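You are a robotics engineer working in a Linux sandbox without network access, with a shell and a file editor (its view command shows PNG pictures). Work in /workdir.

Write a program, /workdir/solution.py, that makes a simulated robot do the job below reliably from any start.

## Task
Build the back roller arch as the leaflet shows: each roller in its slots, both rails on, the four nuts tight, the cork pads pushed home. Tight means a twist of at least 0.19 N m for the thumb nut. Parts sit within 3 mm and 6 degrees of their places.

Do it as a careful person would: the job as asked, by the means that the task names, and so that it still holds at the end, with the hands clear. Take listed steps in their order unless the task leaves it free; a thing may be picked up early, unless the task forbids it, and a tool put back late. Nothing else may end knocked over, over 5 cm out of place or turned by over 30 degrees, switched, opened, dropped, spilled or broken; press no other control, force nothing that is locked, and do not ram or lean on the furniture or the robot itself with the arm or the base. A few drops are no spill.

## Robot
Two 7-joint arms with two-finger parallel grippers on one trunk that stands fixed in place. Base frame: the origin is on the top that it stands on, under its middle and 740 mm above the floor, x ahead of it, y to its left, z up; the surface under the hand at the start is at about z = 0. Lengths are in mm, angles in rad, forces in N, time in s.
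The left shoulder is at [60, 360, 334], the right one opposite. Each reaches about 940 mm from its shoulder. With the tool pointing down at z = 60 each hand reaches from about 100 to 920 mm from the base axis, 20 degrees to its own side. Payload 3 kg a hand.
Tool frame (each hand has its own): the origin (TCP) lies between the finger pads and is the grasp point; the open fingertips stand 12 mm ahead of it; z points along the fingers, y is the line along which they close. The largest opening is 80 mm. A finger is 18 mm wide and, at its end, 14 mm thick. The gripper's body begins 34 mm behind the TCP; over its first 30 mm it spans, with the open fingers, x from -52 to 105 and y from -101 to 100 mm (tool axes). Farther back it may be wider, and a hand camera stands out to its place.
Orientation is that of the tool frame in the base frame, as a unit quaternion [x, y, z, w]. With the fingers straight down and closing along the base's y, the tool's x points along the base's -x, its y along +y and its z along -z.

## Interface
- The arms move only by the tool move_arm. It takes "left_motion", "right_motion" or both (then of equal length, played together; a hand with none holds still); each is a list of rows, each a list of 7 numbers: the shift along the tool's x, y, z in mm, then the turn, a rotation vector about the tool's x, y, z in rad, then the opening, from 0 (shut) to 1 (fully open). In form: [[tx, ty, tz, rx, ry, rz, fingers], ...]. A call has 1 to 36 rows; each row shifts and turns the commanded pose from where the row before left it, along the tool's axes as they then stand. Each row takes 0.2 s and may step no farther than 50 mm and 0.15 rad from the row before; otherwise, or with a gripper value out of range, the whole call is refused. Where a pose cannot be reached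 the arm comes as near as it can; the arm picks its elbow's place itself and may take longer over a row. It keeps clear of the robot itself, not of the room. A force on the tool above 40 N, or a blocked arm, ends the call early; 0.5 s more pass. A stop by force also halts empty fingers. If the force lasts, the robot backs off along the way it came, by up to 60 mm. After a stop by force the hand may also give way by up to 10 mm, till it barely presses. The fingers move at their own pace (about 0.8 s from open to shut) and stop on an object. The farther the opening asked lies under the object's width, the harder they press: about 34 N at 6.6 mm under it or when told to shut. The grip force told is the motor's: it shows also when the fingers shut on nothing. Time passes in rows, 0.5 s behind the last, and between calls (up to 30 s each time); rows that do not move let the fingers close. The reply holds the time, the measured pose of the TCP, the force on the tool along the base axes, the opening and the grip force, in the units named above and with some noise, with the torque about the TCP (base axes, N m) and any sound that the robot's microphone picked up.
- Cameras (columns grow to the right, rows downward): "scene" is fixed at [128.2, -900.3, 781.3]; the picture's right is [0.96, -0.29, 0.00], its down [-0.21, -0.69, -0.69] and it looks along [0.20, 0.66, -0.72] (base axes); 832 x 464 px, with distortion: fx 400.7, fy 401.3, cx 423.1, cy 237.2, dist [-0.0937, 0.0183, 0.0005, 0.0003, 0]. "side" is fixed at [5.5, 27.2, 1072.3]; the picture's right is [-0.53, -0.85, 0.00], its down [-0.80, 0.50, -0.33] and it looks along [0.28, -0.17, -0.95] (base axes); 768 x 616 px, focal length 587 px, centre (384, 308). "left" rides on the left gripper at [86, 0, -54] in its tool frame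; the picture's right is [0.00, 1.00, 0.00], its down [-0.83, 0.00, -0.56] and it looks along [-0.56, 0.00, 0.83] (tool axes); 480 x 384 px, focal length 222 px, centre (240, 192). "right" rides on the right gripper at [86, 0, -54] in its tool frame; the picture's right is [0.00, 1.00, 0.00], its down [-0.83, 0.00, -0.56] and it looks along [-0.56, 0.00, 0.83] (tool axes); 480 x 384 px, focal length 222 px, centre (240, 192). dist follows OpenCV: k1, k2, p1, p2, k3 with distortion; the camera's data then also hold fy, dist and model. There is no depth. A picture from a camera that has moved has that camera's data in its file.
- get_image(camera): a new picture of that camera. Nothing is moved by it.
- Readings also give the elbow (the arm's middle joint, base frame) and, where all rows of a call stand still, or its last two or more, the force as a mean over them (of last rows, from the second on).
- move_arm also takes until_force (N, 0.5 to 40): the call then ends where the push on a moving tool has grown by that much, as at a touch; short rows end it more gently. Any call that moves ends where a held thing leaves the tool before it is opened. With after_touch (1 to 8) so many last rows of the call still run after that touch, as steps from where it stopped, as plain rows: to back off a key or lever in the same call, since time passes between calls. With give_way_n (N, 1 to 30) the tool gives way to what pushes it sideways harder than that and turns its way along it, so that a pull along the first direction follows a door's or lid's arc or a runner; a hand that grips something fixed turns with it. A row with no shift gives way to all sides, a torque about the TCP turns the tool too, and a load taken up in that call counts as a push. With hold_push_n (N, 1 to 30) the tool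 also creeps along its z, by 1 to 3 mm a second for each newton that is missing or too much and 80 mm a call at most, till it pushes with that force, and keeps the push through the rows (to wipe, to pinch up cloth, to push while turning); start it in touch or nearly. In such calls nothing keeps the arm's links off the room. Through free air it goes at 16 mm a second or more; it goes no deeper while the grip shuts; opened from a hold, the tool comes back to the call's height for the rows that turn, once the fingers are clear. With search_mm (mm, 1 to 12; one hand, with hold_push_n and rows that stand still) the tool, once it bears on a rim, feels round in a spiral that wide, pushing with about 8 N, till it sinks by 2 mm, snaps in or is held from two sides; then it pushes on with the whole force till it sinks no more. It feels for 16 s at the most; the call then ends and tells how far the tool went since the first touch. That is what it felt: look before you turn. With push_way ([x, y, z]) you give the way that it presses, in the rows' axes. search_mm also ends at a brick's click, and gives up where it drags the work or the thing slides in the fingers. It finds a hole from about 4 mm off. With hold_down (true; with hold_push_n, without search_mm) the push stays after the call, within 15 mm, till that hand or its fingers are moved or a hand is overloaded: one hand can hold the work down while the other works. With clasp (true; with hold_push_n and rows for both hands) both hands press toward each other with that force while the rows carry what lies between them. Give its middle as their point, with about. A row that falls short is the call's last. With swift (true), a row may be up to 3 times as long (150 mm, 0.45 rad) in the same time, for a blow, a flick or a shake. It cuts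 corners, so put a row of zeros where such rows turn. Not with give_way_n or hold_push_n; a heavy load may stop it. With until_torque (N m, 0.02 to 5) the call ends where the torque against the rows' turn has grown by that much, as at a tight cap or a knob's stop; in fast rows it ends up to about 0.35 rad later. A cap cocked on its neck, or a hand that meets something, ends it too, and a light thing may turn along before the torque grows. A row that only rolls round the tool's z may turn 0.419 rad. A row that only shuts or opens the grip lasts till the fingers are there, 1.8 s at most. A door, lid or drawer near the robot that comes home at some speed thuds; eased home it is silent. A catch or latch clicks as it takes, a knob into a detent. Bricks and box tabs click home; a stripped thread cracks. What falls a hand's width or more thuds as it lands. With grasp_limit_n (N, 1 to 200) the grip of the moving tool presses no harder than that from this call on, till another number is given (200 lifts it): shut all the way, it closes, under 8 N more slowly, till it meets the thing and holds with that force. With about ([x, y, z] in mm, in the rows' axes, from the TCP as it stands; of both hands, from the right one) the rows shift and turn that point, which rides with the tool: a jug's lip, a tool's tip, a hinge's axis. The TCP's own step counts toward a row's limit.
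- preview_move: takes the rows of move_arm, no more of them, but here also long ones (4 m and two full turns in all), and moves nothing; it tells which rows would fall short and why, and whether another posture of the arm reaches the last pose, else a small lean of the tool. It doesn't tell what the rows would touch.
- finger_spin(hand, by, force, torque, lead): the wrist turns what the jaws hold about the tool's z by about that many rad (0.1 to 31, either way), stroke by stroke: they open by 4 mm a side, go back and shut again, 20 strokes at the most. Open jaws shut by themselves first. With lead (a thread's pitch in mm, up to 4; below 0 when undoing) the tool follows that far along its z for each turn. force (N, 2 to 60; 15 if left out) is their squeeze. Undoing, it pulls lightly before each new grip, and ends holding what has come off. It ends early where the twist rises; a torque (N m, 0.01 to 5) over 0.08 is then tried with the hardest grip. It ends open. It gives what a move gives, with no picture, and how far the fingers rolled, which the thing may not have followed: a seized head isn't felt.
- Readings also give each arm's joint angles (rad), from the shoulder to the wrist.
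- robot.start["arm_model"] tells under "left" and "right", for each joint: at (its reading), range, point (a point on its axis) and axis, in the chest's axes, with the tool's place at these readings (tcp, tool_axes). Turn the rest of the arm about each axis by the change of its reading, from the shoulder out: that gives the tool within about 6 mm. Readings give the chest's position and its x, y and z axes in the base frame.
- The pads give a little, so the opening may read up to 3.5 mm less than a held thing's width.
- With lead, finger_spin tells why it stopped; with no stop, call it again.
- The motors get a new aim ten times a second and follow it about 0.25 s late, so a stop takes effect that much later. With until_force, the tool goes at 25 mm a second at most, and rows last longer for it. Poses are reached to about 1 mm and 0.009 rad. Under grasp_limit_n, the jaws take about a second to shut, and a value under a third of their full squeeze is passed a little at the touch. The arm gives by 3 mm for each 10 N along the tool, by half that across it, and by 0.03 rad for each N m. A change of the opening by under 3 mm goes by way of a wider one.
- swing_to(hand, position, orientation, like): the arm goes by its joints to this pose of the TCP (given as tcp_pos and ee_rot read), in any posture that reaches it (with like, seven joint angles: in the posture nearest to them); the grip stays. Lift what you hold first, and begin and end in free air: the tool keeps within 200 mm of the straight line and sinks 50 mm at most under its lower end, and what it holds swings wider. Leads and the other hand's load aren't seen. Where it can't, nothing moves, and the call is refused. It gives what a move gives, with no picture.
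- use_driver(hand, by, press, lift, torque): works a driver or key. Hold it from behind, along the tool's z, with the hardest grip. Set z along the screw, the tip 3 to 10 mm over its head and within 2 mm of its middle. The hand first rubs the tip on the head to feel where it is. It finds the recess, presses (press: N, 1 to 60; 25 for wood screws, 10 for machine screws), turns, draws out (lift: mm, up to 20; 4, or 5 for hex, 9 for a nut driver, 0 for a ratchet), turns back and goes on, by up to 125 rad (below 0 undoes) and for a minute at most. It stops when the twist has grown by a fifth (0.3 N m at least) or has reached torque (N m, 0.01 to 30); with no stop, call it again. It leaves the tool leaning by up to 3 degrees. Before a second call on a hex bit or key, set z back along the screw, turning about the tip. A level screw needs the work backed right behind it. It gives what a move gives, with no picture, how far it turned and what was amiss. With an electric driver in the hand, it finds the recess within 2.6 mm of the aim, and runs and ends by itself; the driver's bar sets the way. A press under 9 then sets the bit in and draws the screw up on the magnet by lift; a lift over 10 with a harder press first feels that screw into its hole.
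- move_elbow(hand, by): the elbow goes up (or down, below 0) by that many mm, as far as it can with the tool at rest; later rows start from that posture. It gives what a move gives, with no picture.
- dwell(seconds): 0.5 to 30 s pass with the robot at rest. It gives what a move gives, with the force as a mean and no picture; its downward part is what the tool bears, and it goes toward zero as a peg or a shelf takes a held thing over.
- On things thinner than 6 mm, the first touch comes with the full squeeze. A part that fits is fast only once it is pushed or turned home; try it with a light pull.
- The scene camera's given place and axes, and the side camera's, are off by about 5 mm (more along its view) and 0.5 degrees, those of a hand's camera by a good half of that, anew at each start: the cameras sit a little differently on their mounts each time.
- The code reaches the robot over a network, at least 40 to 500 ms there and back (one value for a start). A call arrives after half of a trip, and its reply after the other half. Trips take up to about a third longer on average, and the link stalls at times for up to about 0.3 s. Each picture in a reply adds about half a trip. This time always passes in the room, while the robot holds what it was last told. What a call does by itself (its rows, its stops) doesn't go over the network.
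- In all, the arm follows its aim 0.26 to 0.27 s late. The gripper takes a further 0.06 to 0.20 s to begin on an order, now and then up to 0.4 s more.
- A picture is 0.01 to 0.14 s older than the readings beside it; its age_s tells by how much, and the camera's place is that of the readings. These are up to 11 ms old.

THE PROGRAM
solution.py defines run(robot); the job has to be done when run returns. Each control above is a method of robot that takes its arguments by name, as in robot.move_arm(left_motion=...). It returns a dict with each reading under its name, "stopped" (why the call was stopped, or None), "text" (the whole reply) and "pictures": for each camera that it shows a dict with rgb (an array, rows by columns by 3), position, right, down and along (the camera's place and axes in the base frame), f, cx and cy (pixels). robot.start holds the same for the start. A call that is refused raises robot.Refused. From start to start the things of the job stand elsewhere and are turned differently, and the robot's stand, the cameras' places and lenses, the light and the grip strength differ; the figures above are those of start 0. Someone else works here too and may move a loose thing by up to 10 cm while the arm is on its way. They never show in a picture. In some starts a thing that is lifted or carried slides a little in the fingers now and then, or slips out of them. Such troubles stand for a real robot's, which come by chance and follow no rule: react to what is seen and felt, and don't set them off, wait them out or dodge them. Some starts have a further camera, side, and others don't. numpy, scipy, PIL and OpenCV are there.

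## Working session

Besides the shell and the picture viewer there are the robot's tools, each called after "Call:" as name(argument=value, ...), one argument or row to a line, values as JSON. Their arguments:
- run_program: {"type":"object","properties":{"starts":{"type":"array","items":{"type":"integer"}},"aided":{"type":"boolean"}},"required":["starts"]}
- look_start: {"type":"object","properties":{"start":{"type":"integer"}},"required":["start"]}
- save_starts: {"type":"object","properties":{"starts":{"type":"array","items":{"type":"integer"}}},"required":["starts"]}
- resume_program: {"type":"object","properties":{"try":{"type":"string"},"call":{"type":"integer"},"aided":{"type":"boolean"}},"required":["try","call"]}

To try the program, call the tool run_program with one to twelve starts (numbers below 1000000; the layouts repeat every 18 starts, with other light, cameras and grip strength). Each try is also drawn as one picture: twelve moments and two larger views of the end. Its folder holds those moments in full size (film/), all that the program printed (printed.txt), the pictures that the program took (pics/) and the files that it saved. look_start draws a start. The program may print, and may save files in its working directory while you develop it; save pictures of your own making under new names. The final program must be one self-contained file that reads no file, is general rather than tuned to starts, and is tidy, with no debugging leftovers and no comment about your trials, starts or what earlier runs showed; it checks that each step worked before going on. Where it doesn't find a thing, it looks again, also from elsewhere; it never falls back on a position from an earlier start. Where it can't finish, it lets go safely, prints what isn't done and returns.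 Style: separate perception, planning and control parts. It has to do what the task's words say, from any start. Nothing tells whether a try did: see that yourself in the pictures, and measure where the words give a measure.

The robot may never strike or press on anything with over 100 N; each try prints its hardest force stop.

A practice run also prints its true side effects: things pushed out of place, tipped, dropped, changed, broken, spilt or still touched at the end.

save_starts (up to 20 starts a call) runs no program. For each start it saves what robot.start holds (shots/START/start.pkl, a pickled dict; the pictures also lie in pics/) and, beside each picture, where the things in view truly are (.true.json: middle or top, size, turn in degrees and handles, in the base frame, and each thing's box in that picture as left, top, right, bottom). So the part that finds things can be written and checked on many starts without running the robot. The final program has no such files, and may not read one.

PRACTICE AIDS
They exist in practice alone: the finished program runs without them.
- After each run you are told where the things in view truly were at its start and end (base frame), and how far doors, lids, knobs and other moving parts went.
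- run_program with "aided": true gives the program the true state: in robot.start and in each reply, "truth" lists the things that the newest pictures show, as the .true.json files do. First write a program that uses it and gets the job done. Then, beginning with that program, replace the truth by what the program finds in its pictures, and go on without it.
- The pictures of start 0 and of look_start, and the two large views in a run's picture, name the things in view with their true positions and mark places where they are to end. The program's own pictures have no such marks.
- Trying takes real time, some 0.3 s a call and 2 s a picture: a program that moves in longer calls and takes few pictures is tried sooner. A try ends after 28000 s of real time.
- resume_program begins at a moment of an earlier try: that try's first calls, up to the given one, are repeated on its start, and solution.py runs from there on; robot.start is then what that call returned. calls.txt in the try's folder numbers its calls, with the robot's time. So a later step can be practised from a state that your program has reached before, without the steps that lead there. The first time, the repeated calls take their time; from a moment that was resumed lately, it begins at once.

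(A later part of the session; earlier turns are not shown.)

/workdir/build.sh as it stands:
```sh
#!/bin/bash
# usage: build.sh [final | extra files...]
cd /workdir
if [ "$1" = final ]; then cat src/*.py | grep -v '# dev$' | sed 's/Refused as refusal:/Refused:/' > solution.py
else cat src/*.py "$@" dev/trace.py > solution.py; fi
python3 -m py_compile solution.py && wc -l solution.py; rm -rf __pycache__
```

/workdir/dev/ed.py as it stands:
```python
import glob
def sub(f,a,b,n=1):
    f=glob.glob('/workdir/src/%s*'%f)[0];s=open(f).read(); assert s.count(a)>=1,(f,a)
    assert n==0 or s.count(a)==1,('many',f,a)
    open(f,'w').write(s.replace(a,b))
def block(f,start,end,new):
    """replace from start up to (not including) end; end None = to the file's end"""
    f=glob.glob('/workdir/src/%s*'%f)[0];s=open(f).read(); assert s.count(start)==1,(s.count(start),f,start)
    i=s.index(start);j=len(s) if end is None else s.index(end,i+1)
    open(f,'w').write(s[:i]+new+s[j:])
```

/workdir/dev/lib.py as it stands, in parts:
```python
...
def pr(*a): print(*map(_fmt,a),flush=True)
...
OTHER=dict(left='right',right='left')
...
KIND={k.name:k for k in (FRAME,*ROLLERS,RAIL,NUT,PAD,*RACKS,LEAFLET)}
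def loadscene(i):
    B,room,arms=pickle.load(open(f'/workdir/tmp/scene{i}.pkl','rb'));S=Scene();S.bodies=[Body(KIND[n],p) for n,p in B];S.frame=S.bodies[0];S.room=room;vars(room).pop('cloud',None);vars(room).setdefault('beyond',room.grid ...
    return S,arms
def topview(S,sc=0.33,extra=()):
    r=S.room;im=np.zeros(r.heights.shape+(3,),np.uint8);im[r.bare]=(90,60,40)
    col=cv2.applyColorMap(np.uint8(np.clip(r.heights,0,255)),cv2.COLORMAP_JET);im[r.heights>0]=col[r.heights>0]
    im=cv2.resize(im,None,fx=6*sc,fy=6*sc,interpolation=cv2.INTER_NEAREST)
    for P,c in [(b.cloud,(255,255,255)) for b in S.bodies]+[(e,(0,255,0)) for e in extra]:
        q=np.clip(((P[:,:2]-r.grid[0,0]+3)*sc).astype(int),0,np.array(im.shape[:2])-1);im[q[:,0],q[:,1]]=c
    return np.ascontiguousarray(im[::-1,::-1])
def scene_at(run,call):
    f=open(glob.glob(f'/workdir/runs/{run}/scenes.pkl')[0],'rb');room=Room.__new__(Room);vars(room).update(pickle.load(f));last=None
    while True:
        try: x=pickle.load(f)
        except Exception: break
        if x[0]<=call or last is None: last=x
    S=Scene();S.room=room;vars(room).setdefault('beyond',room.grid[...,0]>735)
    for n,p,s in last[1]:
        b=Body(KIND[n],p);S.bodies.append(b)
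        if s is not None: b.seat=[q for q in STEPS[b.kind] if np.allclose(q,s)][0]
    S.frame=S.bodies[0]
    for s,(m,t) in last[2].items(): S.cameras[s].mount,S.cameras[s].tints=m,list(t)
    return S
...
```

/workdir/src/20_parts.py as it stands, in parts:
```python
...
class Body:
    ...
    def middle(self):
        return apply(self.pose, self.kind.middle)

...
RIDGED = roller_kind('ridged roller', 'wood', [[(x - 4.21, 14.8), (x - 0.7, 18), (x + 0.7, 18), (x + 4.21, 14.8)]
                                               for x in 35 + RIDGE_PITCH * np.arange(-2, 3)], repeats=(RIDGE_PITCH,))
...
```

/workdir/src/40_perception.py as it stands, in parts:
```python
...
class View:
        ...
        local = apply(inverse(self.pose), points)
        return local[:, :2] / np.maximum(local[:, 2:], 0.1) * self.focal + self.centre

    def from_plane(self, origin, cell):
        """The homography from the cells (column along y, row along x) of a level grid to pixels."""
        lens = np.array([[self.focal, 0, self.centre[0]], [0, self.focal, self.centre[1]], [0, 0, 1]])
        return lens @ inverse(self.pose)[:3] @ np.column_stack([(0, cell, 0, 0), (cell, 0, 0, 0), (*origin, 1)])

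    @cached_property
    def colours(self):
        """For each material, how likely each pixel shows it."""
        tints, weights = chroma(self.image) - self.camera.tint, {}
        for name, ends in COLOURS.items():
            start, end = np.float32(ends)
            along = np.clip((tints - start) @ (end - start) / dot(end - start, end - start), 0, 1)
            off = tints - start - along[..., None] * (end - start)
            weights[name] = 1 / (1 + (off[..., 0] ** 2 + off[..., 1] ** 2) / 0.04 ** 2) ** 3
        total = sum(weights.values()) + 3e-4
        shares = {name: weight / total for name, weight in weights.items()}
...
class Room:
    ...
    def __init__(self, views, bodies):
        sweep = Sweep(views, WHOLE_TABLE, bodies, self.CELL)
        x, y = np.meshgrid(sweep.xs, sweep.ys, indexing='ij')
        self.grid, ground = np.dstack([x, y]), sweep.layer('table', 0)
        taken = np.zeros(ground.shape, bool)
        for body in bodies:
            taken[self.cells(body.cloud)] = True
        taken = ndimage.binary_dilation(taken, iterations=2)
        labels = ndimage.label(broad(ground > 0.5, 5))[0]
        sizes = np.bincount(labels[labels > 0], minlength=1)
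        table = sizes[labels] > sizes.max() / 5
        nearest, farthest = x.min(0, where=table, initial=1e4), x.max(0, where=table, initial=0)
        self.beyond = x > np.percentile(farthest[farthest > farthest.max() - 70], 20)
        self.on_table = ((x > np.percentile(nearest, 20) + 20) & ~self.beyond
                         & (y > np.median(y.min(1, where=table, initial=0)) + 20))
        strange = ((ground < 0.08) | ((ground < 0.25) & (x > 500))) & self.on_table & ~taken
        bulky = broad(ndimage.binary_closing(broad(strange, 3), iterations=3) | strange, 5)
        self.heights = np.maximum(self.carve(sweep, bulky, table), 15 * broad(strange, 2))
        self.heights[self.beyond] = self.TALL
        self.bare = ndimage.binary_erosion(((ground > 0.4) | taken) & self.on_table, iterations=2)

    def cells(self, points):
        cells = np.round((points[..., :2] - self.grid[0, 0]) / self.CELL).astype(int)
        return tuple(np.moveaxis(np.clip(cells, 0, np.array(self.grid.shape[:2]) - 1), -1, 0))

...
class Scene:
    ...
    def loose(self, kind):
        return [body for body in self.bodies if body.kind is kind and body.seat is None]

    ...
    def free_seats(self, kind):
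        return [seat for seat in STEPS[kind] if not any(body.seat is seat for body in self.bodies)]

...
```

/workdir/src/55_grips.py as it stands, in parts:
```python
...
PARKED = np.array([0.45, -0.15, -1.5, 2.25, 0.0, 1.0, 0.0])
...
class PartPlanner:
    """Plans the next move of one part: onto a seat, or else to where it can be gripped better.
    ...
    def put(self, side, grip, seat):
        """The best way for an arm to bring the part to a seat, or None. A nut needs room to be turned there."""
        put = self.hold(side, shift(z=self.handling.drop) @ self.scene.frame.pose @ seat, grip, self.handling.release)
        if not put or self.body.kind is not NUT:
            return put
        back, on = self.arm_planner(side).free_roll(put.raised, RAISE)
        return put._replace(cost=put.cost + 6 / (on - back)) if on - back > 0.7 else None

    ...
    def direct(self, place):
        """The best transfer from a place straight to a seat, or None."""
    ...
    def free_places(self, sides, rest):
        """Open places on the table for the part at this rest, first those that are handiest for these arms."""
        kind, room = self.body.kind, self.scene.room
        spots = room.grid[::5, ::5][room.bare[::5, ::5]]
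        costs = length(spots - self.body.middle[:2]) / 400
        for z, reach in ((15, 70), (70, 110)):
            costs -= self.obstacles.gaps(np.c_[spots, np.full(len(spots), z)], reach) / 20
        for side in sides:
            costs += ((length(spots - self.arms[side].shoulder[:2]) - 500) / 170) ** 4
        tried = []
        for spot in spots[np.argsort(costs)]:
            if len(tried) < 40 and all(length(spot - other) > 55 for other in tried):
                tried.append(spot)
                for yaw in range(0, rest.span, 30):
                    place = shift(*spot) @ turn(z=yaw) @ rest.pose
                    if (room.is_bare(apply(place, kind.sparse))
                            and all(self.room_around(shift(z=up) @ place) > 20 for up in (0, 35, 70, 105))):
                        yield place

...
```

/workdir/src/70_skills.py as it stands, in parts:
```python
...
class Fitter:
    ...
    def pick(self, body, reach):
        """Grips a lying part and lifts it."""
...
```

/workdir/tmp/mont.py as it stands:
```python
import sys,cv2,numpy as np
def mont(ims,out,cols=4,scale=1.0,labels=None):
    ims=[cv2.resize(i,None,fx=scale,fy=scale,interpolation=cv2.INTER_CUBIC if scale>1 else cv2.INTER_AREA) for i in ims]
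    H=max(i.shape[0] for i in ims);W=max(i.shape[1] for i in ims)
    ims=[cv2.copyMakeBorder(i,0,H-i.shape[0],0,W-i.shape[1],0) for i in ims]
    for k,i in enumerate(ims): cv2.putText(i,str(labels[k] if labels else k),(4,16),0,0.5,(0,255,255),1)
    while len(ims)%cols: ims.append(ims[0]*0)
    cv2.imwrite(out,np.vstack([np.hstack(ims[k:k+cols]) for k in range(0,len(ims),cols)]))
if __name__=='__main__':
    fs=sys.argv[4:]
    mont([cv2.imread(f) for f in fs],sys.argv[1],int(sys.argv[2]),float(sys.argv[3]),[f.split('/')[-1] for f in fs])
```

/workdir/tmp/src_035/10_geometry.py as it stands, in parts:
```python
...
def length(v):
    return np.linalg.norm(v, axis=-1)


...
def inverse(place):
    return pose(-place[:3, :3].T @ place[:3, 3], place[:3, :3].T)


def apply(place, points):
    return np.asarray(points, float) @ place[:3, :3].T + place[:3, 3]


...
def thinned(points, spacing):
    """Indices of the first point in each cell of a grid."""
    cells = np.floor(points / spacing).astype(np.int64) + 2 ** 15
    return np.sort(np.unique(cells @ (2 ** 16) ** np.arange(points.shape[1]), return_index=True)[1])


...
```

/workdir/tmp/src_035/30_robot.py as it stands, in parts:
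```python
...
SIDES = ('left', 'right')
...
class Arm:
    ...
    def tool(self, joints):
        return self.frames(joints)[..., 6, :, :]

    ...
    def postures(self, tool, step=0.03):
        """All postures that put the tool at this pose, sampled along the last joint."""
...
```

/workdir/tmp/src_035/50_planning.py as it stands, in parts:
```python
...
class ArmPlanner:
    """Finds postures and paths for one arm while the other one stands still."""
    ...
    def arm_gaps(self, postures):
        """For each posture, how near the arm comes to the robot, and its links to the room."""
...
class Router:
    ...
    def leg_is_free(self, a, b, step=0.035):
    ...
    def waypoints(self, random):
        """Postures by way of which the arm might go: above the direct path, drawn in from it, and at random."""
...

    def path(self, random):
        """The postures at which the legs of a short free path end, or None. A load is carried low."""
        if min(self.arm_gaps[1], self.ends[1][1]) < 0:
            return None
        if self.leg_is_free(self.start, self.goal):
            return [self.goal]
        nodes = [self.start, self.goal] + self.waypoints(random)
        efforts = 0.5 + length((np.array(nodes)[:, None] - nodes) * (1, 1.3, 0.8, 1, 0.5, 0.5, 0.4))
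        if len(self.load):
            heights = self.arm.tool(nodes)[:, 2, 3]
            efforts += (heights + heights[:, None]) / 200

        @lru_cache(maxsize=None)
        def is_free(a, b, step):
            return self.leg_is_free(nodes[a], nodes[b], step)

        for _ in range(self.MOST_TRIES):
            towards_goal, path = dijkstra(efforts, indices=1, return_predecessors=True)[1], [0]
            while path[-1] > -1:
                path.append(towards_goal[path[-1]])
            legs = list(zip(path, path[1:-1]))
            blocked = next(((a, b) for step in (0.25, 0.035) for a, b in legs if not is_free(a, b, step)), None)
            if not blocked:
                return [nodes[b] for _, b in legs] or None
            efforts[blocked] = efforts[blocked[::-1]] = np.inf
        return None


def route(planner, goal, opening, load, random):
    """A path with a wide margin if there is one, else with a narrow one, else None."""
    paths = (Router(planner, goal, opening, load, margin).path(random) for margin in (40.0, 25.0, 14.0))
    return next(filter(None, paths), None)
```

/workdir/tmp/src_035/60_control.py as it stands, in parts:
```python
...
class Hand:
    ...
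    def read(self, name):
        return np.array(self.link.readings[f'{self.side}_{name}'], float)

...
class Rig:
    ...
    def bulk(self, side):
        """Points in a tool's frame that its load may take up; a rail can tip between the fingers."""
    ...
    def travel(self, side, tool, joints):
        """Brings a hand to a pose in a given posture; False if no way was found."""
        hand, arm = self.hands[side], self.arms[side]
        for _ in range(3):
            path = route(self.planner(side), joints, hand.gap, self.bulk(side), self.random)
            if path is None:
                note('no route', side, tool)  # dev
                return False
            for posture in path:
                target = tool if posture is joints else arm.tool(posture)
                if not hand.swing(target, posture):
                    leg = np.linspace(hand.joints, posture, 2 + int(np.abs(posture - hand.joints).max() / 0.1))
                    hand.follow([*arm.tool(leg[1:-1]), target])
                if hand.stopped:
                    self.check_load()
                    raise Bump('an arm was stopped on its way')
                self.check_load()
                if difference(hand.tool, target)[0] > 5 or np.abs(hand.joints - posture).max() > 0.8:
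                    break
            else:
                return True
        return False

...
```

```bash
cd /workdir/dev; cat > e81.py <<'E'
from ed import *
sub('40','''        self.bare = ndimage.binary_erosion(((ground > 0.4) | taken) & self.on_table, iterations=2)
''','''        self.bare = ndimage.binary_erosion(((ground > 0.4) | taken) & self.on_table, iterations=2)
        self.leeway = self.CELL * ndimage.distance_transform_edt(self.beyond | self.on_table & (self.heights == 0))
''')
sub('40','''    @cached_property
    def cloud(self):
        """Points on the tops and sides''','''    def hazards(self, points):
        """From 0 to 1, how easily a part that fell from each point could hit a strange thing or leave the table."""
        return np.maximum(0, 1 - self.leeway[self.cells(points)] / 150)

    @cached_property
    def cloud(self):
        """Points on the tops and sides''')
sub('50','''    def path(self, random):
        """The postures at which the legs of a short free path end, or None. A load is carried low."""
        if min(self.arm_gaps[1], self.ends[1][1]) < 0:
            return None
        if self.leg_is_free(self.start, self.goal):
            return [self.goal]
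        nodes = [self.start, self.goal] + self.waypoints(random)
        efforts = 0.5 + length((np.array(nodes)[:, None] - nodes) * (1, 1.3, 0.8, 1, 0.5, 0.5, 0.4))
        if len(self.load):
            heights = self.arm.tool(nodes)[:, 2, 3]
            efforts += (heights + heights[:, None]) / 200
''','''    def efforts(self, postures, room):
        """The cost of the leg between any two postures. A load is best carried low, and over the open table."""
        starts, ends = np.broadcast_arrays(np.array(postures)[:, None], postures)
        efforts = 0.5 + length((ends - starts) * (1, 1.3, 0.8, 1, 0.5, 0.5, 0.4))
        if len(self.load):
            points = self.arm.tool(np.linspace(starts, ends, 4))[..., :3, 3]
            efforts += np.mean(points[..., 2] / 100 + 8 * room.hazards(points), axis=0)
        return efforts

    def path(self, room, random):
        """The postures at which the legs of a short free path end, or None."""
        if min(self.arm_gaps[1], self.ends[1][1]) < 0:
            return None
        nodes = [self.start, self.goal]
        if (not len(self.load) or self.efforts(nodes, room)[0, 1] < 6) and self.leg_is_free(*nodes):
            return [self.goal]
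        nodes += self.waypoints(random)
        efforts = self.efforts(nodes, room)
''')
sub('50','''def route(planner, goal, opening, load, random):''','''def route(planner, goal, opening, load, room, random):''')
sub('50','''margin).path(random) for''','''margin).path(room, random) for''')
sub('60','''self.bulk(side), self.random)''','''self.bulk(side), self.scene.room, self.random)''')
sub('55','''        costs = length(spots - self.body.middle[:2]) / 400
''','''        costs = length(spots - self.body.middle[:2]) / 400 + 4 * room.hazards(spots)
''')
E
python3 e81.py; python3 - <<'E'
import re
s=open('/workdir/dev/lib.py').read()
s=s.replace("def loadscene(i):","def _lee(room):\n    room.leeway=6*ndimage.distance_transform_edt(room.beyond|room.on_table&(room.heights==0))\ndef loadscene(i):")
s=s.replace("    return S,arms\ndef topview","    _lee(room);return S,arms\ndef topview").replace("    for n,p,s in last[1]:","    _lee(room)\n    for n,p,s in last[1]:")
open('/workdir/dev/lib.py','w').write(s)
E
cat > t71.py <<'E'
from lib import *
ims=[]
for d in sorted(glob.glob('/workdir/runs/037*')):
    S=scene_at(d.split('/')[-1],0);r=S.room;a=topview(S,0.24);h=r.hazards(r.grid)[::-1,::-1]
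    a[...,2]=np.maximum(a[...,2],cv2.resize(np.uint8(h*200),a.shape[1::-1]));ims.append(a)
mont(ims,'../tmp/m.png',3)
E
python3 t71.py
```

```text
(no output)
```

View /workdir/tmp/m.png

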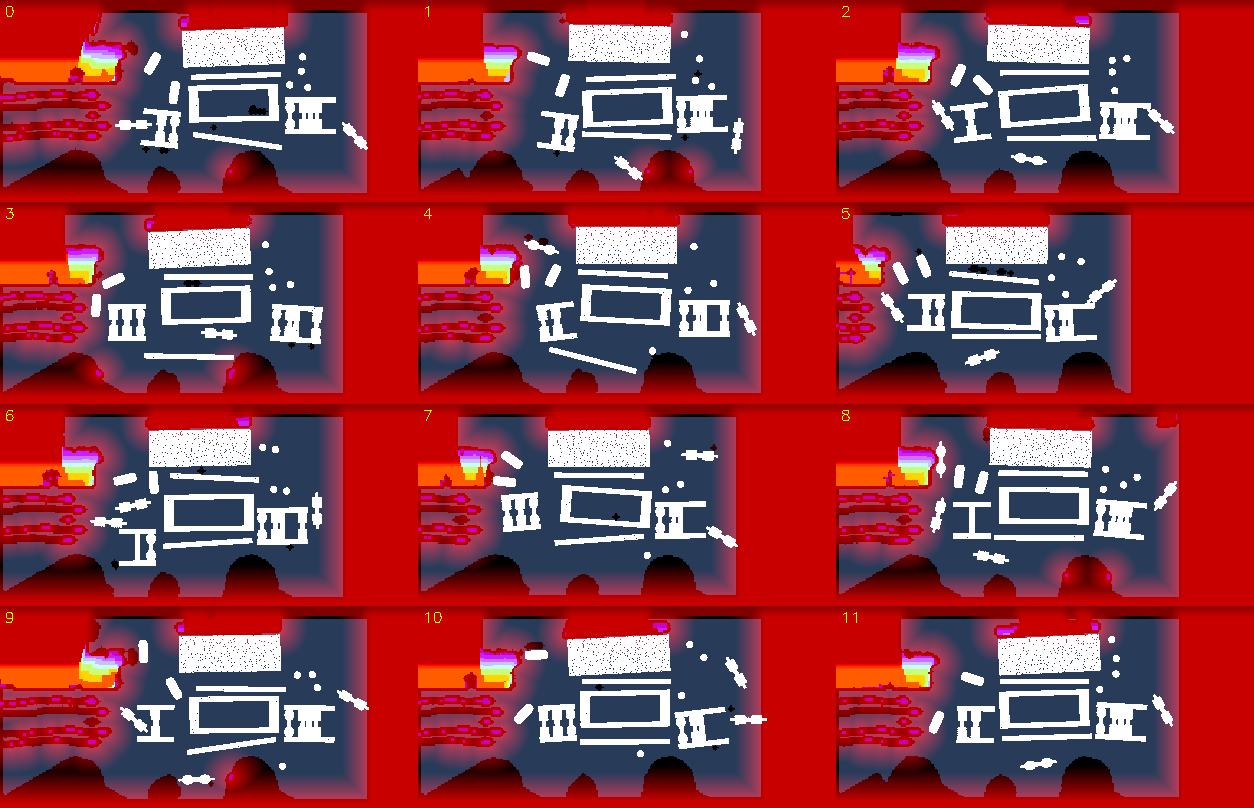

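```bash
cd /workdir/dev; cat > t72.py <<'E'
from lib import *
rng=np.random.default_rng(0)
for i in (3,0,15):
    S,arms=loadscene(i)
    for b in S.loose(RIDGED):
        P=PartPlanner(S,arms,{s:[] for s in SIDES},b,S.free_seats(RIDGED));p=P.direct(b.pose)
        if not p: continue
        s=p.pick.side;A=ArmPlanner(arms[s],p.pick.raised,P.obstacles,arms[OTHER[s]],PARKED)
        load=apply(inverse(p.pick.tool)@b.pose,b.kind.sparse);t=time.time()
        path=route(A,p.put.raised,13,load[thinned(load,8)],S.room,rng)
        pr(i,b,time.time()-t,path and [arms[s].tool(q)[:3,3].round() for q in path])
E
python3 t72.py; cd ..; ./build.sh
```

```text
3 ridged roller<270.1 -572.2 24.0|0.2 -0.0 0.0> 0.38 [[ 365. -284.  158.] [ 325. -183.  119.]]
3 ridged roller<285.7 236.8 18.0|-94.1 0.0 0.0> 0.49 [[354. -77. 232.] [ 325. -183.  119.]]
3 ridged roller<270.0 -460.1 24.0|0.2 -0.0 0.0> 0.65 [[ 270. -460.  124.] [ 440. -485.  240.] [407. -90. 171.] [ 325. -183.  119.]]
0 ridged roller<264.9 -630.2 24.0|-3.6 -0.0 -0.0> 0.36 [[ 354. -532.  195.] [ 348. -170.  120.]]
0 ridged roller<271.8 -518.4 24.0|-3.5 -0.0 -0.0> 0.30 [[ 364. -511.  119.] [ 351. -250.  112.]]
0 ridged roller<275.0 214.8 24.0|0.1 -0.0 0.0> 0.45 [[324. 129. 207.] [ 348. -170.  120.]]
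15 ridged roller<295.3 -577.2 24.0|0.0 -0.0 -0.0> 0.41 [[ 458. -404.  240.] [ 347. -205.  106.]]
15 ridged roller<258.6 132.3 18.0|-88.5 0.0 0.0> 0.80 [[255. -58. 186.] [ 347. -205.  106.]]
15 ridged roller<211.5 -790.1 18.0|43.0 0.0 -0.0> 0.43 [[ 418. -331.  210.] [ 347. -205.  106.]]
2847 solution.py
```

Call:
run_program(
  starts=[225,226,227,228,229,230,231,232,233,234,235,236],
)

```text
start 225: the program ran to its end; ended at 1736 s after 903 calls; force stops 0; side effects: none; picture: runs/042_start225/film.png
truly, at the start (base frame, mm): arch frame middle [364.0, -160.0, 37.0], turned -90.0 degrees; smooth roller middle [295.0, 120.0, 24.0], turned -90.0 degrees; ridged roller middle [293.0, 237.0, 18.0], turned -100.0 degrees; ball roller middle [298.0, -407.0, 24.0], turned -92.0 degrees; ridged roller middle [296.0, -462.0, 24.0], turned -92.0 degrees; ball roller middle [295.0, 64.0, 24.0], turned -90.0 degrees; ridged roller middle [248.0, -684.0, 18.0], turned 36.0 degrees; smooth roller middle [294.0, -518.0, 24.0], turned -92.0 degrees; curved rail middle [184.0, -245.0, 26.0], turned -90.0 degrees; cork pad middle [523.0, 75.0, 14.0], turned -88.0 degrees; curved rail middle [473.0, -180.0, 26.0], turned -89.0 degrees; cork pad middle [609.0, 166.0, 14.0], turned -106.0 degrees; thumb nut middle [419.0, -434.0, 8.0], turned -154.0 degrees; thumb nut middle [587.0, -448.0, 8.0], turned 112.0 degrees; thumb nut middle [497.0, -581.0, 8.0], turned 15.0 degrees; thumb nut middle [408.0, -519.0, 8.0], turned 71.0 degrees
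truly, at the end (base frame, mm): arch frame middle [364.0, -160.0, 37.0], turned -90.0 degrees; smooth roller middle [365.0, -41.0, 37.0], turned -90.0 degrees; ridged roller middle [364.0, -81.0, 54.0], turned -90.0 degrees; ball roller middle [364.0, -121.0, 64.0], turned -90.0 degrees; ridged roller middle [364.0, -160.0, 68.0], turned 90.0 degrees; ball roller middle [363.0, -200.0, 64.0], turned 90.0 degrees; ridged roller middle [363.0, -241.0, 54.0], turned 90.0 degrees; smooth roller middle [364.0, -280.0, 37.0], turned -90.0 degrees; curved rail middle [430.0, -161.0, 56.0], turned -90.0 degrees; cork pad middle [363.0, -327.0, 40.0], turned 90.0 degrees; curved rail middle [298.0, -160.0, 56.0], turned -90.0 degrees; cork pad middle [364.0, 7.0, 40.0], turned 90.0 degrees; thumb nut middle [429.0, -327.0, 44.0], turned 103.0 degrees; thumb nut middle [297.0, -326.0, 44.0], turned -141.0 degrees; thumb nut middle [299.0, 6.0, 44.0], turned 119.0 degrees; thumb nut middle [431.0, 5.0, 44.0], turned 127.0 degrees
Setback: a thumb nut slipped out of the fingers.
Setback: a thumb nut slipped out of the fingers.
The arch is built.

start 226: the program ran to its end; ended at 1711 s after 992 calls; force stops 0; side effects: none; picture: runs/042_start226/film.png
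truly, at the start (base frame, mm): arch frame middle [328.0, -157.0, 37.0], turned -90.0 degrees; smooth roller middle [303.0, 130.0, 24.0], turned -92.0 degrees; ridged roller middle [330.0, 284.0, 18.0], turned -93.0 degrees; ball roller middle [310.0, -429.0, 24.0], turned -88.0 degrees; ridged roller middle [312.0, -485.0, 24.0], turned -88.0 degrees; ball roller middle [145.0, 26.0, 17.0], turned 177.0 degrees; ridged roller middle [317.0, -597.0, 24.0], turned -88.0 degrees; smooth roller middle [437.0, -679.0, 18.0], turned 83.0 degrees; curved rail middle [220.0, -180.0, 26.0], turned -89.0 degrees; cork pad middle [426.0, 162.0, 14.0], turned -175.0 degrees; curved rail middle [473.0, -182.0, 26.0], turned -90.0 degrees; cork pad middle [551.0, 100.0, 14.0], turned 85.0 degrees; thumb nut middle [617.0, -449.0, 8.0], turned -165.0 degrees; thumb nut middle [84.0, -475.0, 8.0], turned -131.0 degrees; thumb nut middle [418.0, -376.0, 8.0], turned -176.0 degrees; thumb nut middle [461.0, -468.0, 8.0], turned 25.0 degrees
truly, at the end (base frame, mm): arch frame middle [327.0, -156.0, 37.0], turned -90.0 degrees; smooth roller middle [328.0, -276.0, 37.0], turned 90.0 degrees; ridged roller middle [327.0, -76.0, 54.0], turned -90.0 degrees; ball roller middle [327.0, -116.0, 64.0], turned 90.0 degrees; ridged roller middle [327.0, -236.0, 54.0], turned -90.0 degrees; ball roller middle [328.0, -197.0, 64.0], turned -90.0 degrees; ridged roller middle [327.0, -156.0, 68.0], turned -90.0 degrees; smooth roller middle [327.0, -37.0, 37.0], turned -90.0 degrees; curved rail middle [393.0, -156.0, 56.0], turned 90.0 degrees; cork pad middle [327.0, -323.0, 40.0], turned 90.0 degrees; curved rail middle [261.0, -157.0, 56.0], turned -90.0 degrees; cork pad middle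 [327.0, 11.0, 40.0], turned -90.0 degrees; thumb nut middle [393.0, -322.0, 44.0], turned -12.0 degrees; thumb nut middle [261.0, -323.0, 44.0], turned -84.0 degrees; thumb nut middle [261.0, 9.0, 44.0], turned -148.0 degrees; thumb nut middle [393.0, 10.0, 44.0], turned 76.0 degrees
Setback: a ridged roller slipped out of the fingers.
Setback: a ridged roller slipped out of the fingers.
Setback: something has been moved.
The arch is built.

start 227: the program ran to its end; ended at 1898 s after 890 calls; force stops 1, the hardest at 40 N; side effects: none; picture: runs/042_start227/film.png
truly, at the start (base frame, mm): arch frame middle [356.0, -357.0, 37.0], turned -90.0 degrees; smooth roller middle [326.0, -71.0, 24.0], turned -90.0 degrees; ridged roller middle [326.0, -15.0, 24.0], turned -90.0 degrees; ball roller middle [224.0, -614.0, 24.0], turned -88.0 degrees; ridged roller middle [225.0, -669.0, 24.0], turned -88.0 degrees; ball roller middle [326.0, -128.0, 24.0], turned -90.0 degrees; ridged roller middle [301.0, -885.0, 18.0], turned -77.0 degrees; smooth roller middle [461.0, -736.0, 18.0], turned 2.0 degrees; curved rail middle [189.0, -342.0, 26.0], turned -85.0 degrees; cork pad middle [356.0, 67.0, 14.0], turned -138.0 degrees; curved rail middle [458.0, -430.0, 26.0], turned -90.0 degrees; cork pad middle [517.0, -81.0, 14.0], turned -116.0 degrees; thumb nut middle [388.0, -615.0, 8.0], turned -157.0 degrees; thumb nut middle [405.0, -667.0, 8.0], turned -37.0 degrees; thumb nut middle [163.0, -563.0, 8.0], turned 179.0 degrees; thumb nut middle [617.0, -639.0, 8.0], turned 97.0 degrees
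truly, at the end (base frame, mm): arch frame middle [356.0, -357.0, 37.0], turned -90.0 degrees; smooth roller middle [356.0, -238.0, 37.0], turned 90.0 degrees; ridged roller middle [356.0, -357.0, 68.0], turned -90.0 degrees; ball roller middle [356.0, -397.0, 64.0], turned -90.0 degrees; ridged roller middle [356.0, -437.0, 54.0], turned 90.0 degrees; ball roller middle [356.0, -318.0, 64.0], turned -90.0 degrees; ridged roller middle [355.0, -277.0, 54.0], turned -90.0 degrees; smooth roller middle [356.0, -477.0, 37.0], turned 90.0 degrees; curved rail middle [422.0, -358.0, 56.0], turned -90.0 degrees; cork pad middle [355.0, -524.0, 40.0], turned 90.0 degrees; curved rail middle [290.0, -357.0, 56.0], turned -90.0 degrees; cork pad middle [356.0, -190.0, 40.0], turned 90.0 degrees; thumb nut middle [423.0, -191.0, 44.0], turned 175.0 degrees; thumb nut middle [421.0, -523.0, 44.0], turned 40.0 degrees; thumb nut middle [289.0, -523.0, 44.0], turned 137.0 degrees; thumb nut middle [291.0, -191.0, 44.0], turned -68.0 degrees
Setback: something has been moved.
The arch is built.

start 228: the program ran to its end; ended at 1498 s after 876 calls; force stops 0; side effects: none; picture: runs/042_start228/film.png
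truly, at the start (base frame, mm): arch frame middle [357.0, -171.0, 37.0], turned -89.0 degrees; smooth roller middle [242.0, 152.0, 24.0], turned -52.0 degrees; ridged roller middle [510.0, 238.0, 18.0], turned 88.0 degrees; ball roller middle [295.0, -401.0, 24.0], turned -90.0 degrees; ridged roller middle [294.0, -456.0, 24.0], turned -90.0 degrees; ball roller middle [276.0, 108.0, 24.0], turned -52.0 degrees; ridged roller middle [194.0, -647.0, 18.0], turned 81.0 degrees; smooth roller middle [294.0, -512.0, 24.0], turned -90.0 degrees; curved rail middle [238.0, -169.0, 26.0], turned -87.0 degrees; cork pad middle [142.0, -138.0, 14.0], turned 177.0 degrees; curved rail middle [484.0, -188.0, 26.0], turned -89.0 degrees; cork pad middle [563.0, 149.0, 14.0], turned 16.0 degrees; thumb nut middle [473.0, -433.0, 8.0], turned -20.0 degrees; thumb nut middle [585.0, -439.0, 8.0], turned -89.0 degrees; thumb nut middle [409.0, -522.0, 8.0], turned 145.0 degrees; thumb nut middle [463.0, -519.0, 8.0], turned -100.0 degrees
truly, at the end (base frame, mm): arch frame middle [356.0, -172.0, 37.0], turned -89.0 degrees; smooth roller middle [354.0, -52.0, 37.0], turned 91.0 degrees; ridged roller middle [355.0, -91.0, 54.0], turned 91.0 degrees; ball roller middle [356.0, -212.0, 64.0], turned -89.0 degrees; ridged roller middle [356.0, -172.0, 68.0], turned 91.0 degrees; ball roller middle [355.0, -132.0, 65.0], turned -89.0 degrees; ridged roller middle [358.0, -252.0, 54.0], turned 91.0 degrees; smooth roller middle [359.0, -291.0, 37.0], turned -89.0 degrees; curved rail middle [290.0, -173.0, 56.0], turned -89.0 degrees; cork pad middle [359.0, -338.0, 40.0], turned -89.0 degrees; curved rail middle [422.0, -171.0, 56.0], turned 91.0 degrees; cork pad middle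 [353.0, -5.0, 40.0], turned -89.0 degrees; thumb nut middle [419.0, -5.0, 44.0], turned 31.0 degrees; thumb nut middle [293.0, -339.0, 44.0], turned 69.0 degrees; thumb nut middle [425.0, -337.0, 44.0], turned 31.0 degrees; thumb nut middle [287.0, -7.0, 44.0], turned 0.0 degrees
The arch is built.

start 229: the program ran to its end; ended at 1566 s after 805 calls; force stops 0; side effects: none; picture: runs/042_start229/film.png
truly, at the start (base frame, mm): arch frame middle [325.0, -108.0, 37.0], turned -91.0 degrees; smooth roller middle [295.0, 170.0, 24.0], turned -90.0 degrees; ridged roller middle [287.0, 299.0, 18.0], turned -61.0 degrees; ball roller middle [268.0, -361.0, 24.0], turned -88.0 degrees; ridged roller middle [270.0, -416.0, 24.0], turned -88.0 degrees; ball roller middle [295.0, 114.0, 24.0], turned -90.0 degrees; ridged roller middle [356.0, -627.0, 18.0], turned 121.0 degrees; smooth roller middle [272.0, -472.0, 24.0], turned -88.0 degrees; curved rail middle [148.0, -31.0, 26.0], turned -97.0 degrees; cork pad middle [511.0, 125.0, 14.0], turned -85.0 degrees; curved rail middle [451.0, -153.0, 26.0], turned -91.0 degrees; cork pad middle [641.0, 175.0, 14.0], turned 81.0 degrees; thumb nut middle [421.0, -513.0, 8.0], turned 176.0 degrees; thumb nut middle [575.0, -506.0, 8.0], turned -87.0 degrees; thumb nut middle [403.0, -410.0, 8.0], turned 74.0 degrees; thumb nut middle [396.0, -355.0, 8.0], turned -178.0 degrees
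truly, at the end (base frame, mm): arch frame middle [324.0, -108.0, 37.0], turned -90.0 degrees; smooth roller middle [325.0, 12.0, 37.0], turned -90.0 degrees; ridged roller middle [325.0, -27.0, 54.0], turned -90.0 degrees; ball roller middle [324.0, -68.0, 64.0], turned -90.0 degrees; ridged roller middle [324.0, -108.0, 68.0], turned 90.0 degrees; ball roller middle [323.0, -147.0, 64.0], turned 90.0 degrees; ridged roller middle [323.0, -187.0, 54.0], turned 90.0 degrees; smooth roller middle [323.0, -227.0, 37.0], turned 90.0 degrees; curved rail middle [390.0, -109.0, 56.0], turned -90.0 degrees; cork pad middle [325.0, 59.0, 40.0], turned 90.0 degrees; curved rail middle [258.0, -106.0, 56.0], turned -90.0 degrees; cork pad middle [322.0, -275.0, 40.0], turned -90.0 degrees; thumb nut middle [256.0, -273.0, 44.0], turned 54.0 degrees; thumb nut middle [388.0, -274.0, 44.0], turned 154.0 degrees; thumb nut middle [259.0, 59.0, 44.0], turned -36.0 degrees; thumb nut middle [391.0, 58.0, 44.0], turned 111.0 degrees
The arch is built.

start 230: the program ran to its end; ended at 1635 s after 799 calls; force stops 1, the hardest at 40 N; side effects: none; picture: runs/042_start230/film.png
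truly, at the start (base frame, mm): arch frame middle [310.0, -180.0, 37.0], turned -79.0 degrees; smooth roller middle [401.0, 253.0, 18.0], turned -95.0 degrees; ridged roller middle [141.0, 153.0, 18.0], turned -17.0 degrees; ball roller middle [290.0, -420.0, 24.0], turned -90.0 degrees; ridged roller middle [290.0, -476.0, 24.0], turned -90.0 degrees; ball roller middle [295.0, 64.0, 24.0], turned -90.0 degrees; ridged roller middle [359.0, -657.0, 18.0], turned -113.0 degrees; smooth roller middle [291.0, -532.0, 24.0], turned -90.0 degrees; curved rail middle [140.0, -137.0, 26.0], turned -85.0 degrees; cork pad middle [462.0, 132.0, 14.0], turned -2.0 degrees; curved rail middle [451.0, -146.0, 26.0], turned -88.0 degrees; cork pad middle [568.0, 139.0, 14.0], turned -160.0 degrees; thumb nut middle [447.0, -565.0, 8.0], turned 138.0 degrees; thumb nut middle [402.0, -466.0, 8.0], turned -52.0 degrees; thumb nut middle [462.0, -434.0, 8.0], turned 163.0 degrees; thumb nut middle [494.0, -495.0, 8.0], turned -79.0 degrees
truly, at the end (base frame, mm): arch frame middle [309.0, -181.0, 37.0], turned -79.0 degrees; smooth roller middle [330.0, -299.0, 37.0], turned 101.0 degrees; ridged roller middle [308.0, -182.0, 68.0], turned -79.0 degrees; ball roller middle [316.0, -221.0, 64.0], turned -79.0 degrees; ridged roller middle [323.0, -260.0, 54.0], turned -79.0 degrees; ball roller middle [300.0, -142.0, 64.0], turned 101.0 degrees; smooth roller middle [286.0, -64.0, 37.0], turned 101.0 degrees; curved rail middle [244.0, -194.0, 56.0], turned -79.0 degrees; cork pad middle [340.0, -345.0, 40.0], turned -79.0 degrees; curved rail middle [374.0, -169.0, 56.0], turned -79.0 degrees; cork pad middle [277.0, -17.0, 40.0], turned 101.0 degrees; thumb nut middle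 [405.0, -332.0, 44.0], turned 41.0 degrees; thumb nut middle [212.0, -31.0, 44.0], turned 68.0 degrees; thumb nut middle [342.0, -6.0, 44.0], turned -135.0 degrees; thumb nut middle [275.0, -357.0, 44.0], turned -142.0 degrees; battery box middle [485.0, 778.0, 40.0], turned -90.0 degrees
Setback: a ball roller slipped out of the fingers.
Setback: the frame or the part in the fingers has shifted.
Setback: a thumb nut slipped out of the fingers.
The arch is built.

start 231: the program ran to its end; ended at 1519 s after 777 calls; force stops 0; side effects: none; picture: runs/042_start231/film.png
truly, at the start (base frame, mm): arch frame middle [348.0, -285.0, 37.0], turned -89.0 degrees; smooth roller middle [243.0, 19.0, 24.0], turned -95.0 degrees; ridged roller middle [259.0, 133.0, 18.0], turned -179.0 degrees; ball roller middle [295.0, -521.0, 24.0], turned -90.0 degrees; ridged roller middle [295.0, -577.0, 24.0], turned -90.0 degrees; ball roller middle [238.0, -37.0, 24.0], turned -95.0 degrees; ridged roller middle [212.0, -790.0, 18.0], turned 133.0 degrees; smooth roller middle [295.0, -633.0, 24.0], turned -90.0 degrees; curved rail middle [191.0, -301.0, 26.0], turned -98.0 degrees; cork pad middle [392.0, -37.0, 14.0], turned -98.0 degrees; curved rail middle [462.0, -294.0, 26.0], turned -88.0 degrees; cork pad middle [514.0, 53.0, 14.0], turned 61.0 degrees; thumb nut middle [482.0, -567.0, 8.0], turned -10.0 degrees; thumb nut middle [413.0, -594.0, 8.0], turned 123.0 degrees; thumb nut middle [424.0, -519.0, 8.0], turned 110.0 degrees; thumb nut middle [541.0, -573.0, 8.0], turned -18.0 degrees
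truly, at the end (base frame, mm): arch frame middle [347.0, -285.0, 37.0], turned -88.0 degrees; smooth roller middle [351.0, -405.0, 37.0], turned 92.0 degrees; ridged roller middle [347.0, -285.0, 68.0], turned -88.0 degrees; ball roller middle [346.0, -245.0, 65.0], turned -88.0 degrees; ridged roller middle [349.0, -365.0, 54.0], turned -88.0 degrees; ball roller middle [349.0, -325.0, 64.0], turned -88.0 degrees; ridged roller middle [345.0, -205.0, 54.0], turned 92.0 degrees; smooth roller middle [343.0, -165.0, 37.0], turned 92.0 degrees; curved rail middle [413.0, -284.0, 56.0], turned 92.0 degrees; cork pad middle [352.0, -452.0, 40.0], turned 92.0 degrees; curved rail middle [281.0, -287.0, 56.0], turned -89.0 degrees; cork pad middle [342.0, -118.0, 40.0], turned -88.0 degrees; thumb nut middle [409.0, -117.0, 44.0], turned 34.0 degrees; thumb nut middle [286.0, -453.0, 44.0], turned -27.0 degrees; thumb nut middle [277.0, -121.0, 44.0], turned 154.0 degrees; thumb nut middle [418.0, -449.0, 44.0], turned 122.0 degrees
Setback: a thumb nut slipped out of the fingers.
The arch is built.

start 232: the program ran to its end; ended at 1521 s after 728 calls; force stops 0; side effects: none; picture: runs/042_start232/film.png
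truly, at the start (base frame, mm): arch frame middle [331.0, -184.0, 37.0], turned -88.0 degrees; smooth roller middle [231.0, 106.0, 24.0], turned -98.0 degrees; ridged roller middle [77.0, -188.0, 18.0], turned 141.0 degrees; ball roller middle [301.0, -410.0, 24.0], turned -89.0 degrees; ridged roller middle [303.0, -466.0, 24.0], turned -89.0 degrees; ball roller middle [224.0, 50.0, 24.0], turned -98.0 degrees; ridged roller middle [212.0, -642.0, 18.0], turned -97.0 degrees; smooth roller middle [304.0, -522.0, 24.0], turned -89.0 degrees; curved rail middle [214.0, -181.0, 26.0], turned -92.0 degrees; cork pad middle [422.0, 86.0, 14.0], turned -110.0 degrees; curved rail middle [454.0, -200.0, 26.0], turned -88.0 degrees; cork pad middle [534.0, 186.0, 14.0], turned 162.0 degrees; thumb nut middle [443.0, -468.0, 8.0], turned -68.0 degrees; thumb nut middle [635.0, -422.0, 8.0], turned 95.0 degrees; thumb nut middle [418.0, -536.0, 8.0], turned 50.0 degrees; thumb nut middle [533.0, -484.0, 8.0], turned -165.0 degrees
truly, at the end (base frame, mm): arch frame middle [331.0, -184.0, 37.0], turned -88.0 degrees; smooth roller middle [327.0, -64.0, 37.0], turned -88.0 degrees; ridged roller middle [327.0, -104.0, 54.0], turned -88.0 degrees; ball roller middle [332.0, -224.0, 64.0], turned -88.0 degrees; ridged roller middle [333.0, -263.0, 54.0], turned -88.0 degrees; ball roller middle [329.0, -145.0, 64.0], turned -88.0 degrees; ridged roller middle [330.0, -184.0, 68.0], turned -88.0 degrees; smooth roller middle [334.0, -304.0, 37.0], turned -88.0 degrees; curved rail middle [265.0, -187.0, 56.0], turned -88.0 degrees; cork pad middle [336.0, -351.0, 40.0], turned 92.0 degrees; curved rail middle [397.0, -182.0, 56.0], turned -88.0 degrees; cork pad middle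 [325.0, -17.0, 40.0], turned -88.0 degrees; thumb nut middle [402.0, -348.0, 44.0], turned -167.0 degrees; thumb nut middle [270.0, -352.0, 44.0], turned 21.0 degrees; thumb nut middle [259.0, -20.0, 44.0], turned -36.0 degrees; thumb nut middle [391.0, -16.0, 44.0], turned -100.0 degrees
Setback: something has been moved.
The arch is built.

start 233: the program ran to its end; ended at 1974 s after 1017 calls; force stops 0; side effects: none; picture: runs/042_start233/film.png
truly, at the start (base frame, mm): arch frame middle [337.0, -180.0, 37.0], turned -85.0 degrees; smooth roller middle [268.0, 126.0, 24.0], turned -83.0 degrees; ridged roller middle [298.0, 243.0, 18.0], turned -56.0 degrees; ball roller middle [276.0, -433.0, 24.0], turned -91.0 degrees; ridged roller middle [275.0, -488.0, 24.0], turned -91.0 degrees; ball roller middle [114.0, -116.0, 17.0], turned 171.0 degrees; ridged roller middle [274.0, -665.0, 18.0], turned 138.0 degrees; smooth roller middle [273.0, -544.0, 24.0], turned -91.0 degrees; curved rail middle [203.0, -210.0, 26.0], turned -90.0 degrees; cork pad middle [424.0, 77.0, 14.0], turned 133.0 degrees; curved rail middle [477.0, -180.0, 26.0], turned -90.0 degrees; cork pad middle [466.0, 179.0, 14.0], turned 66.0 degrees; thumb nut middle [528.0, -463.0, 8.0], turned -158.0 degrees; thumb nut middle [479.0, -462.0, 8.0], turned 165.0 degrees; thumb nut middle [535.0, -524.0, 8.0], turned -22.0 degrees; thumb nut middle [401.0, -474.0, 8.0], turned -122.0 degrees
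truly, at the end (base frame, mm): arch frame middle [336.0, -179.0, 37.0], turned -85.0 degrees; smooth roller middle [325.0, -60.0, 37.0], turned -85.0 degrees; ridged roller middle [330.0, -100.0, 54.0], turned 95.0 degrees; ball roller middle [333.0, -139.0, 64.0], turned -85.0 degrees; ridged roller middle [343.0, -258.0, 54.0], turned -85.0 degrees; ball roller middle [341.0, -218.0, 65.0], turned 95.0 degrees; ridged roller middle [337.0, -179.0, 68.0], turned 95.0 degrees; smooth roller middle [347.0, -298.0, 37.0], turned -85.0 degrees; curved rail middle [271.0, -184.0, 56.0], turned -85.0 degrees; cork pad middle [322.0, -13.0, 40.0], turned -85.0 degrees; curved rail middle [402.0, -173.0, 56.0], turned 95.0 degrees; cork pad middle [350.0, -345.0, 40.0], turned 95.0 degrees; thumb nut middle [416.0, -339.0, 44.0], turned -9.0 degrees; thumb nut middle [388.0, -8.0, 44.0], turned -141.0 degrees; thumb nut middle [285.0, -350.0, 44.0], turned 14.0 degrees; thumb nut middle [257.0, -19.0, 44.0], turned -43.0 degrees
Setback: a rail would not go onto its seat.
Setback: a thumb nut slipped out of the fingers.
Setback: a thumb nut slipped out of the fingers.
Setback: a cork pad slipped out of the fingers.
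Setback: something has been moved.
The arch is built.

start 234: the program ran to its end; ended at 1700 s after 937 calls; force stops 0; side effects: none; picture: runs/042_start234/film.png
truly, at the start (base frame, mm): arch frame middle [348.0, -170.0, 37.0], turned -88.0 degrees; smooth roller middle [275.0, 159.0, 24.0], turned -90.0 degrees; ridged roller middle [275.0, 215.0, 24.0], turned -90.0 degrees; ball roller middle [275.0, -463.0, 24.0], turned -94.0 degrees; ridged roller middle [272.0, -518.0, 24.0], turned -94.0 degrees; ball roller middle [275.0, 103.0, 24.0], turned -90.0 degrees; ridged roller middle [265.0, -630.0, 24.0], turned -94.0 degrees; smooth roller middle [228.0, -224.0, 18.0], turned 175.0 degrees; curved rail middle [134.0, -98.0, 26.0], turned -91.0 degrees; cork pad middle [347.0, 288.0, 14.0], turned 86.0 degrees; curved rail middle [465.0, -180.0, 26.0], turned -90.0 degrees; cork pad middle [449.0, 217.0, 14.0], turned 26.0 degrees; thumb nut middle [421.0, -448.0, 8.0], turned 95.0 degrees; thumb nut middle [433.0, -521.0, 8.0], turned 73.0 degrees; thumb nut middle [598.0, -417.0, 8.0], turned -152.0 degrees; thumb nut middle [487.0, -432.0, 8.0], turned -139.0 degrees
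truly, at the end (base frame, mm): arch frame middle [348.0, -170.0, 37.0], turned -89.0 degrees; smooth roller middle [345.0, -50.0, 37.0], turned -89.0 degrees; ridged roller middle [345.0, -90.0, 54.0], turned 91.0 degrees; ball roller middle [348.0, -209.0, 65.0], turned 91.0 degrees; ridged roller middle [349.0, -249.0, 54.0], turned -89.0 degrees; ball roller middle [346.0, -131.0, 64.0], turned -89.0 degrees; ridged roller middle [347.0, -169.0, 68.0], turned -89.0 degrees; smooth roller middle [351.0, -289.0, 37.0], turned 91.0 degrees; curved rail middle [414.0, -168.0, 56.0], turned 91.0 degrees; cork pad middle [344.0, -3.0, 40.0], turned -89.0 degrees; curved rail middle [282.0, -172.0, 56.0], turned -89.0 degrees; cork pad middle [351.0, -337.0, 40.0], turned -89.0 degrees; thumb nut middle [410.0, -2.0, 44.0], turned 162.0 degrees; thumb nut middle [278.0, -5.0, 44.0], turned -174.0 degrees; thumb nut middle [417.0, -334.0, 44.0], turned 32.0 degrees; thumb nut middle [285.0, -337.0, 44.0], turned -145.0 degrees
Setback: a smooth roller slipped out of the fingers.
Setback: a thumb nut slipped out of the fingers.
Setback: a thumb nut slipped out of the fingers.
Setback: a cork pad slipped out of the fingers.
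The arch is built.

start 235: the program ran to its end; ended at 1470 s after 810 calls; force stops 1, the hardest at 40 N; side effects: none; picture: runs/042_start235/film.png
truly, at the start (base frame, mm): arch frame middle [350.0, -178.0, 37.0], turned -93.0 degrees; smooth roller middle [279.0, 110.0, 24.0], turned -83.0 degrees; ridged roller middle [273.0, 166.0, 24.0], turned -83.0 degrees; ball roller middle [295.0, -422.0, 24.0], turned -90.0 degrees; ridged roller middle [295.0, -477.0, 24.0], turned -90.0 degrees; ball roller middle [590.0, 173.0, 17.0], turned -16.0 degrees; ridged roller middle [295.0, -589.0, 24.0], turned -90.0 degrees; smooth roller middle [290.0, -681.0, 18.0], turned 116.0 degrees; curved rail middle [119.0, -40.0, 26.0], turned 76.0 degrees; cork pad middle [472.0, 126.0, 14.0], turned -116.0 degrees; curved rail middle [478.0, -166.0, 26.0], turned -93.0 degrees; cork pad middle [466.0, 242.0, 14.0], turned -87.0 degrees; thumb nut middle [439.0, -544.0, 8.0], turned -71.0 degrees; thumb nut middle [158.0, -288.0, 8.0], turned -61.0 degrees; thumb nut middle [411.0, -437.0, 8.0], turned -47.0 degrees; thumb nut middle [592.0, -462.0, 8.0], turned 164.0 degrees
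truly, at the end (base frame, mm): arch frame middle [349.0, -179.0, 37.0], turned -93.0 degrees; smooth roller middle [343.0, -298.0, 37.0], turned -93.0 degrees; ridged roller middle [354.0, -99.0, 54.0], turned -93.0 degrees; ball roller middle [346.0, -219.0, 65.0], turned -93.0 degrees; ridged roller middle [344.0, -259.0, 54.0], turned -93.0 degrees; ball roller middle [351.0, -138.0, 64.0], turned 87.0 degrees; ridged roller middle [348.0, -179.0, 68.0], turned 87.0 degrees; smooth roller middle [356.0, -59.0, 37.0], turned -93.0 degrees; curved rail middle [415.0, -183.0, 56.0], turned 87.0 degrees; cork pad middle [358.0, -12.0, 40.0], turned 87.0 degrees; curved rail middle [283.0, -176.0, 56.0], turned -93.0 degrees; cork pad middle [340.0, -345.0, 40.0], turned 87.0 degrees; thumb nut middle [424.0, -17.0, 44.0], turned -6.0 degrees; thumb nut middle [274.0, -341.0, 44.0], turned -90.0 degrees; thumb nut middle [405.0, -348.0, 44.0], turned -145.0 degrees; thumb nut middle [292.0, -9.0, 44.0], turned 123.0 degrees
The arch is built.

start 236: the program ran to its end; ended at 1371 s after 754 calls; force stops 1, the hardest at 40 N; side effects: none; picture: runs/042_start236/film.png
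truly, at the start (base frame, mm): arch frame middle [326.0, 21.0, 37.0], turned -92.0 degrees; smooth roller middle [319.0, 313.0, 24.0], turned -91.0 degrees; ridged roller middle [339.0, 454.0, 18.0], turned 125.0 degrees; ball roller middle [273.0, -205.0, 24.0], turned -88.0 degrees; ridged roller middle [276.0, -261.0, 24.0], turned -88.0 degrees; ball roller middle [319.0, 256.0, 24.0], turned -91.0 degrees; ridged roller middle [408.0, -419.0, 18.0], turned 38.0 degrees; smooth roller middle [132.0, 80.0, 18.0], turned -161.0 degrees; curved rail middle [218.0, 20.0, 26.0], turned -90.0 degrees; cork pad middle [512.0, 323.0, 14.0], turned -67.0 degrees; curved rail middle [462.0, 30.0, 26.0], turned -96.0 degrees; cork pad middle [483.0, 420.0, 14.0], turned -64.0 degrees; thumb nut middle [394.0, -269.0, 8.0], turned 128.0 degrees; thumb nut middle [531.0, -332.0, 8.0], turned 150.0 degrees; thumb nut middle [463.0, -209.0, 8.0], turned 51.0 degrees; thumb nut middle [551.0, -252.0, 8.0], turned -22.0 degrees
truly, at the end (base frame, mm): arch frame middle [325.0, 20.0, 37.0], turned -92.0 degrees; smooth roller middle [329.0, 140.0, 37.0], turned -92.0 degrees; ridged roller middle [327.0, 100.0, 54.0], turned -92.0 degrees; ball roller middle [323.0, -20.0, 64.0], turned -92.0 degrees; ridged roller middle [325.0, 20.0, 68.0], turned -92.0 degrees; ball roller middle [326.0, 59.0, 64.0], turned -92.0 degrees; ridged roller middle [323.0, -60.0, 54.0], turned -92.0 degrees; smooth roller middle [321.0, -99.0, 37.0], turned -92.0 degrees; curved rail middle [391.0, 19.0, 56.0], turned 88.0 degrees; cork pad middle [331.0, 187.0, 40.0], turned -92.0 degrees; curved rail middle [259.0, 22.0, 56.0], turned -92.0 degrees; cork pad middle [318.0, -147.0, 40.0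], turned 88.0 degrees; thumb nut middle [265.0, 188.0, 44.0], turned -162.0 degrees; thumb nut middle [385.0, -148.0, 44.0], turned 169.0 degrees; thumb nut middle [397.0, 184.0, 44.0], turned 116.0 degrees; thumb nut middle [253.0, -143.0, 44.0], turned 11.0 degrees
Setback: a thumb nut could not be gripped.
Setback: a cork pad slipped out of the fingers.
The arch is built.
```

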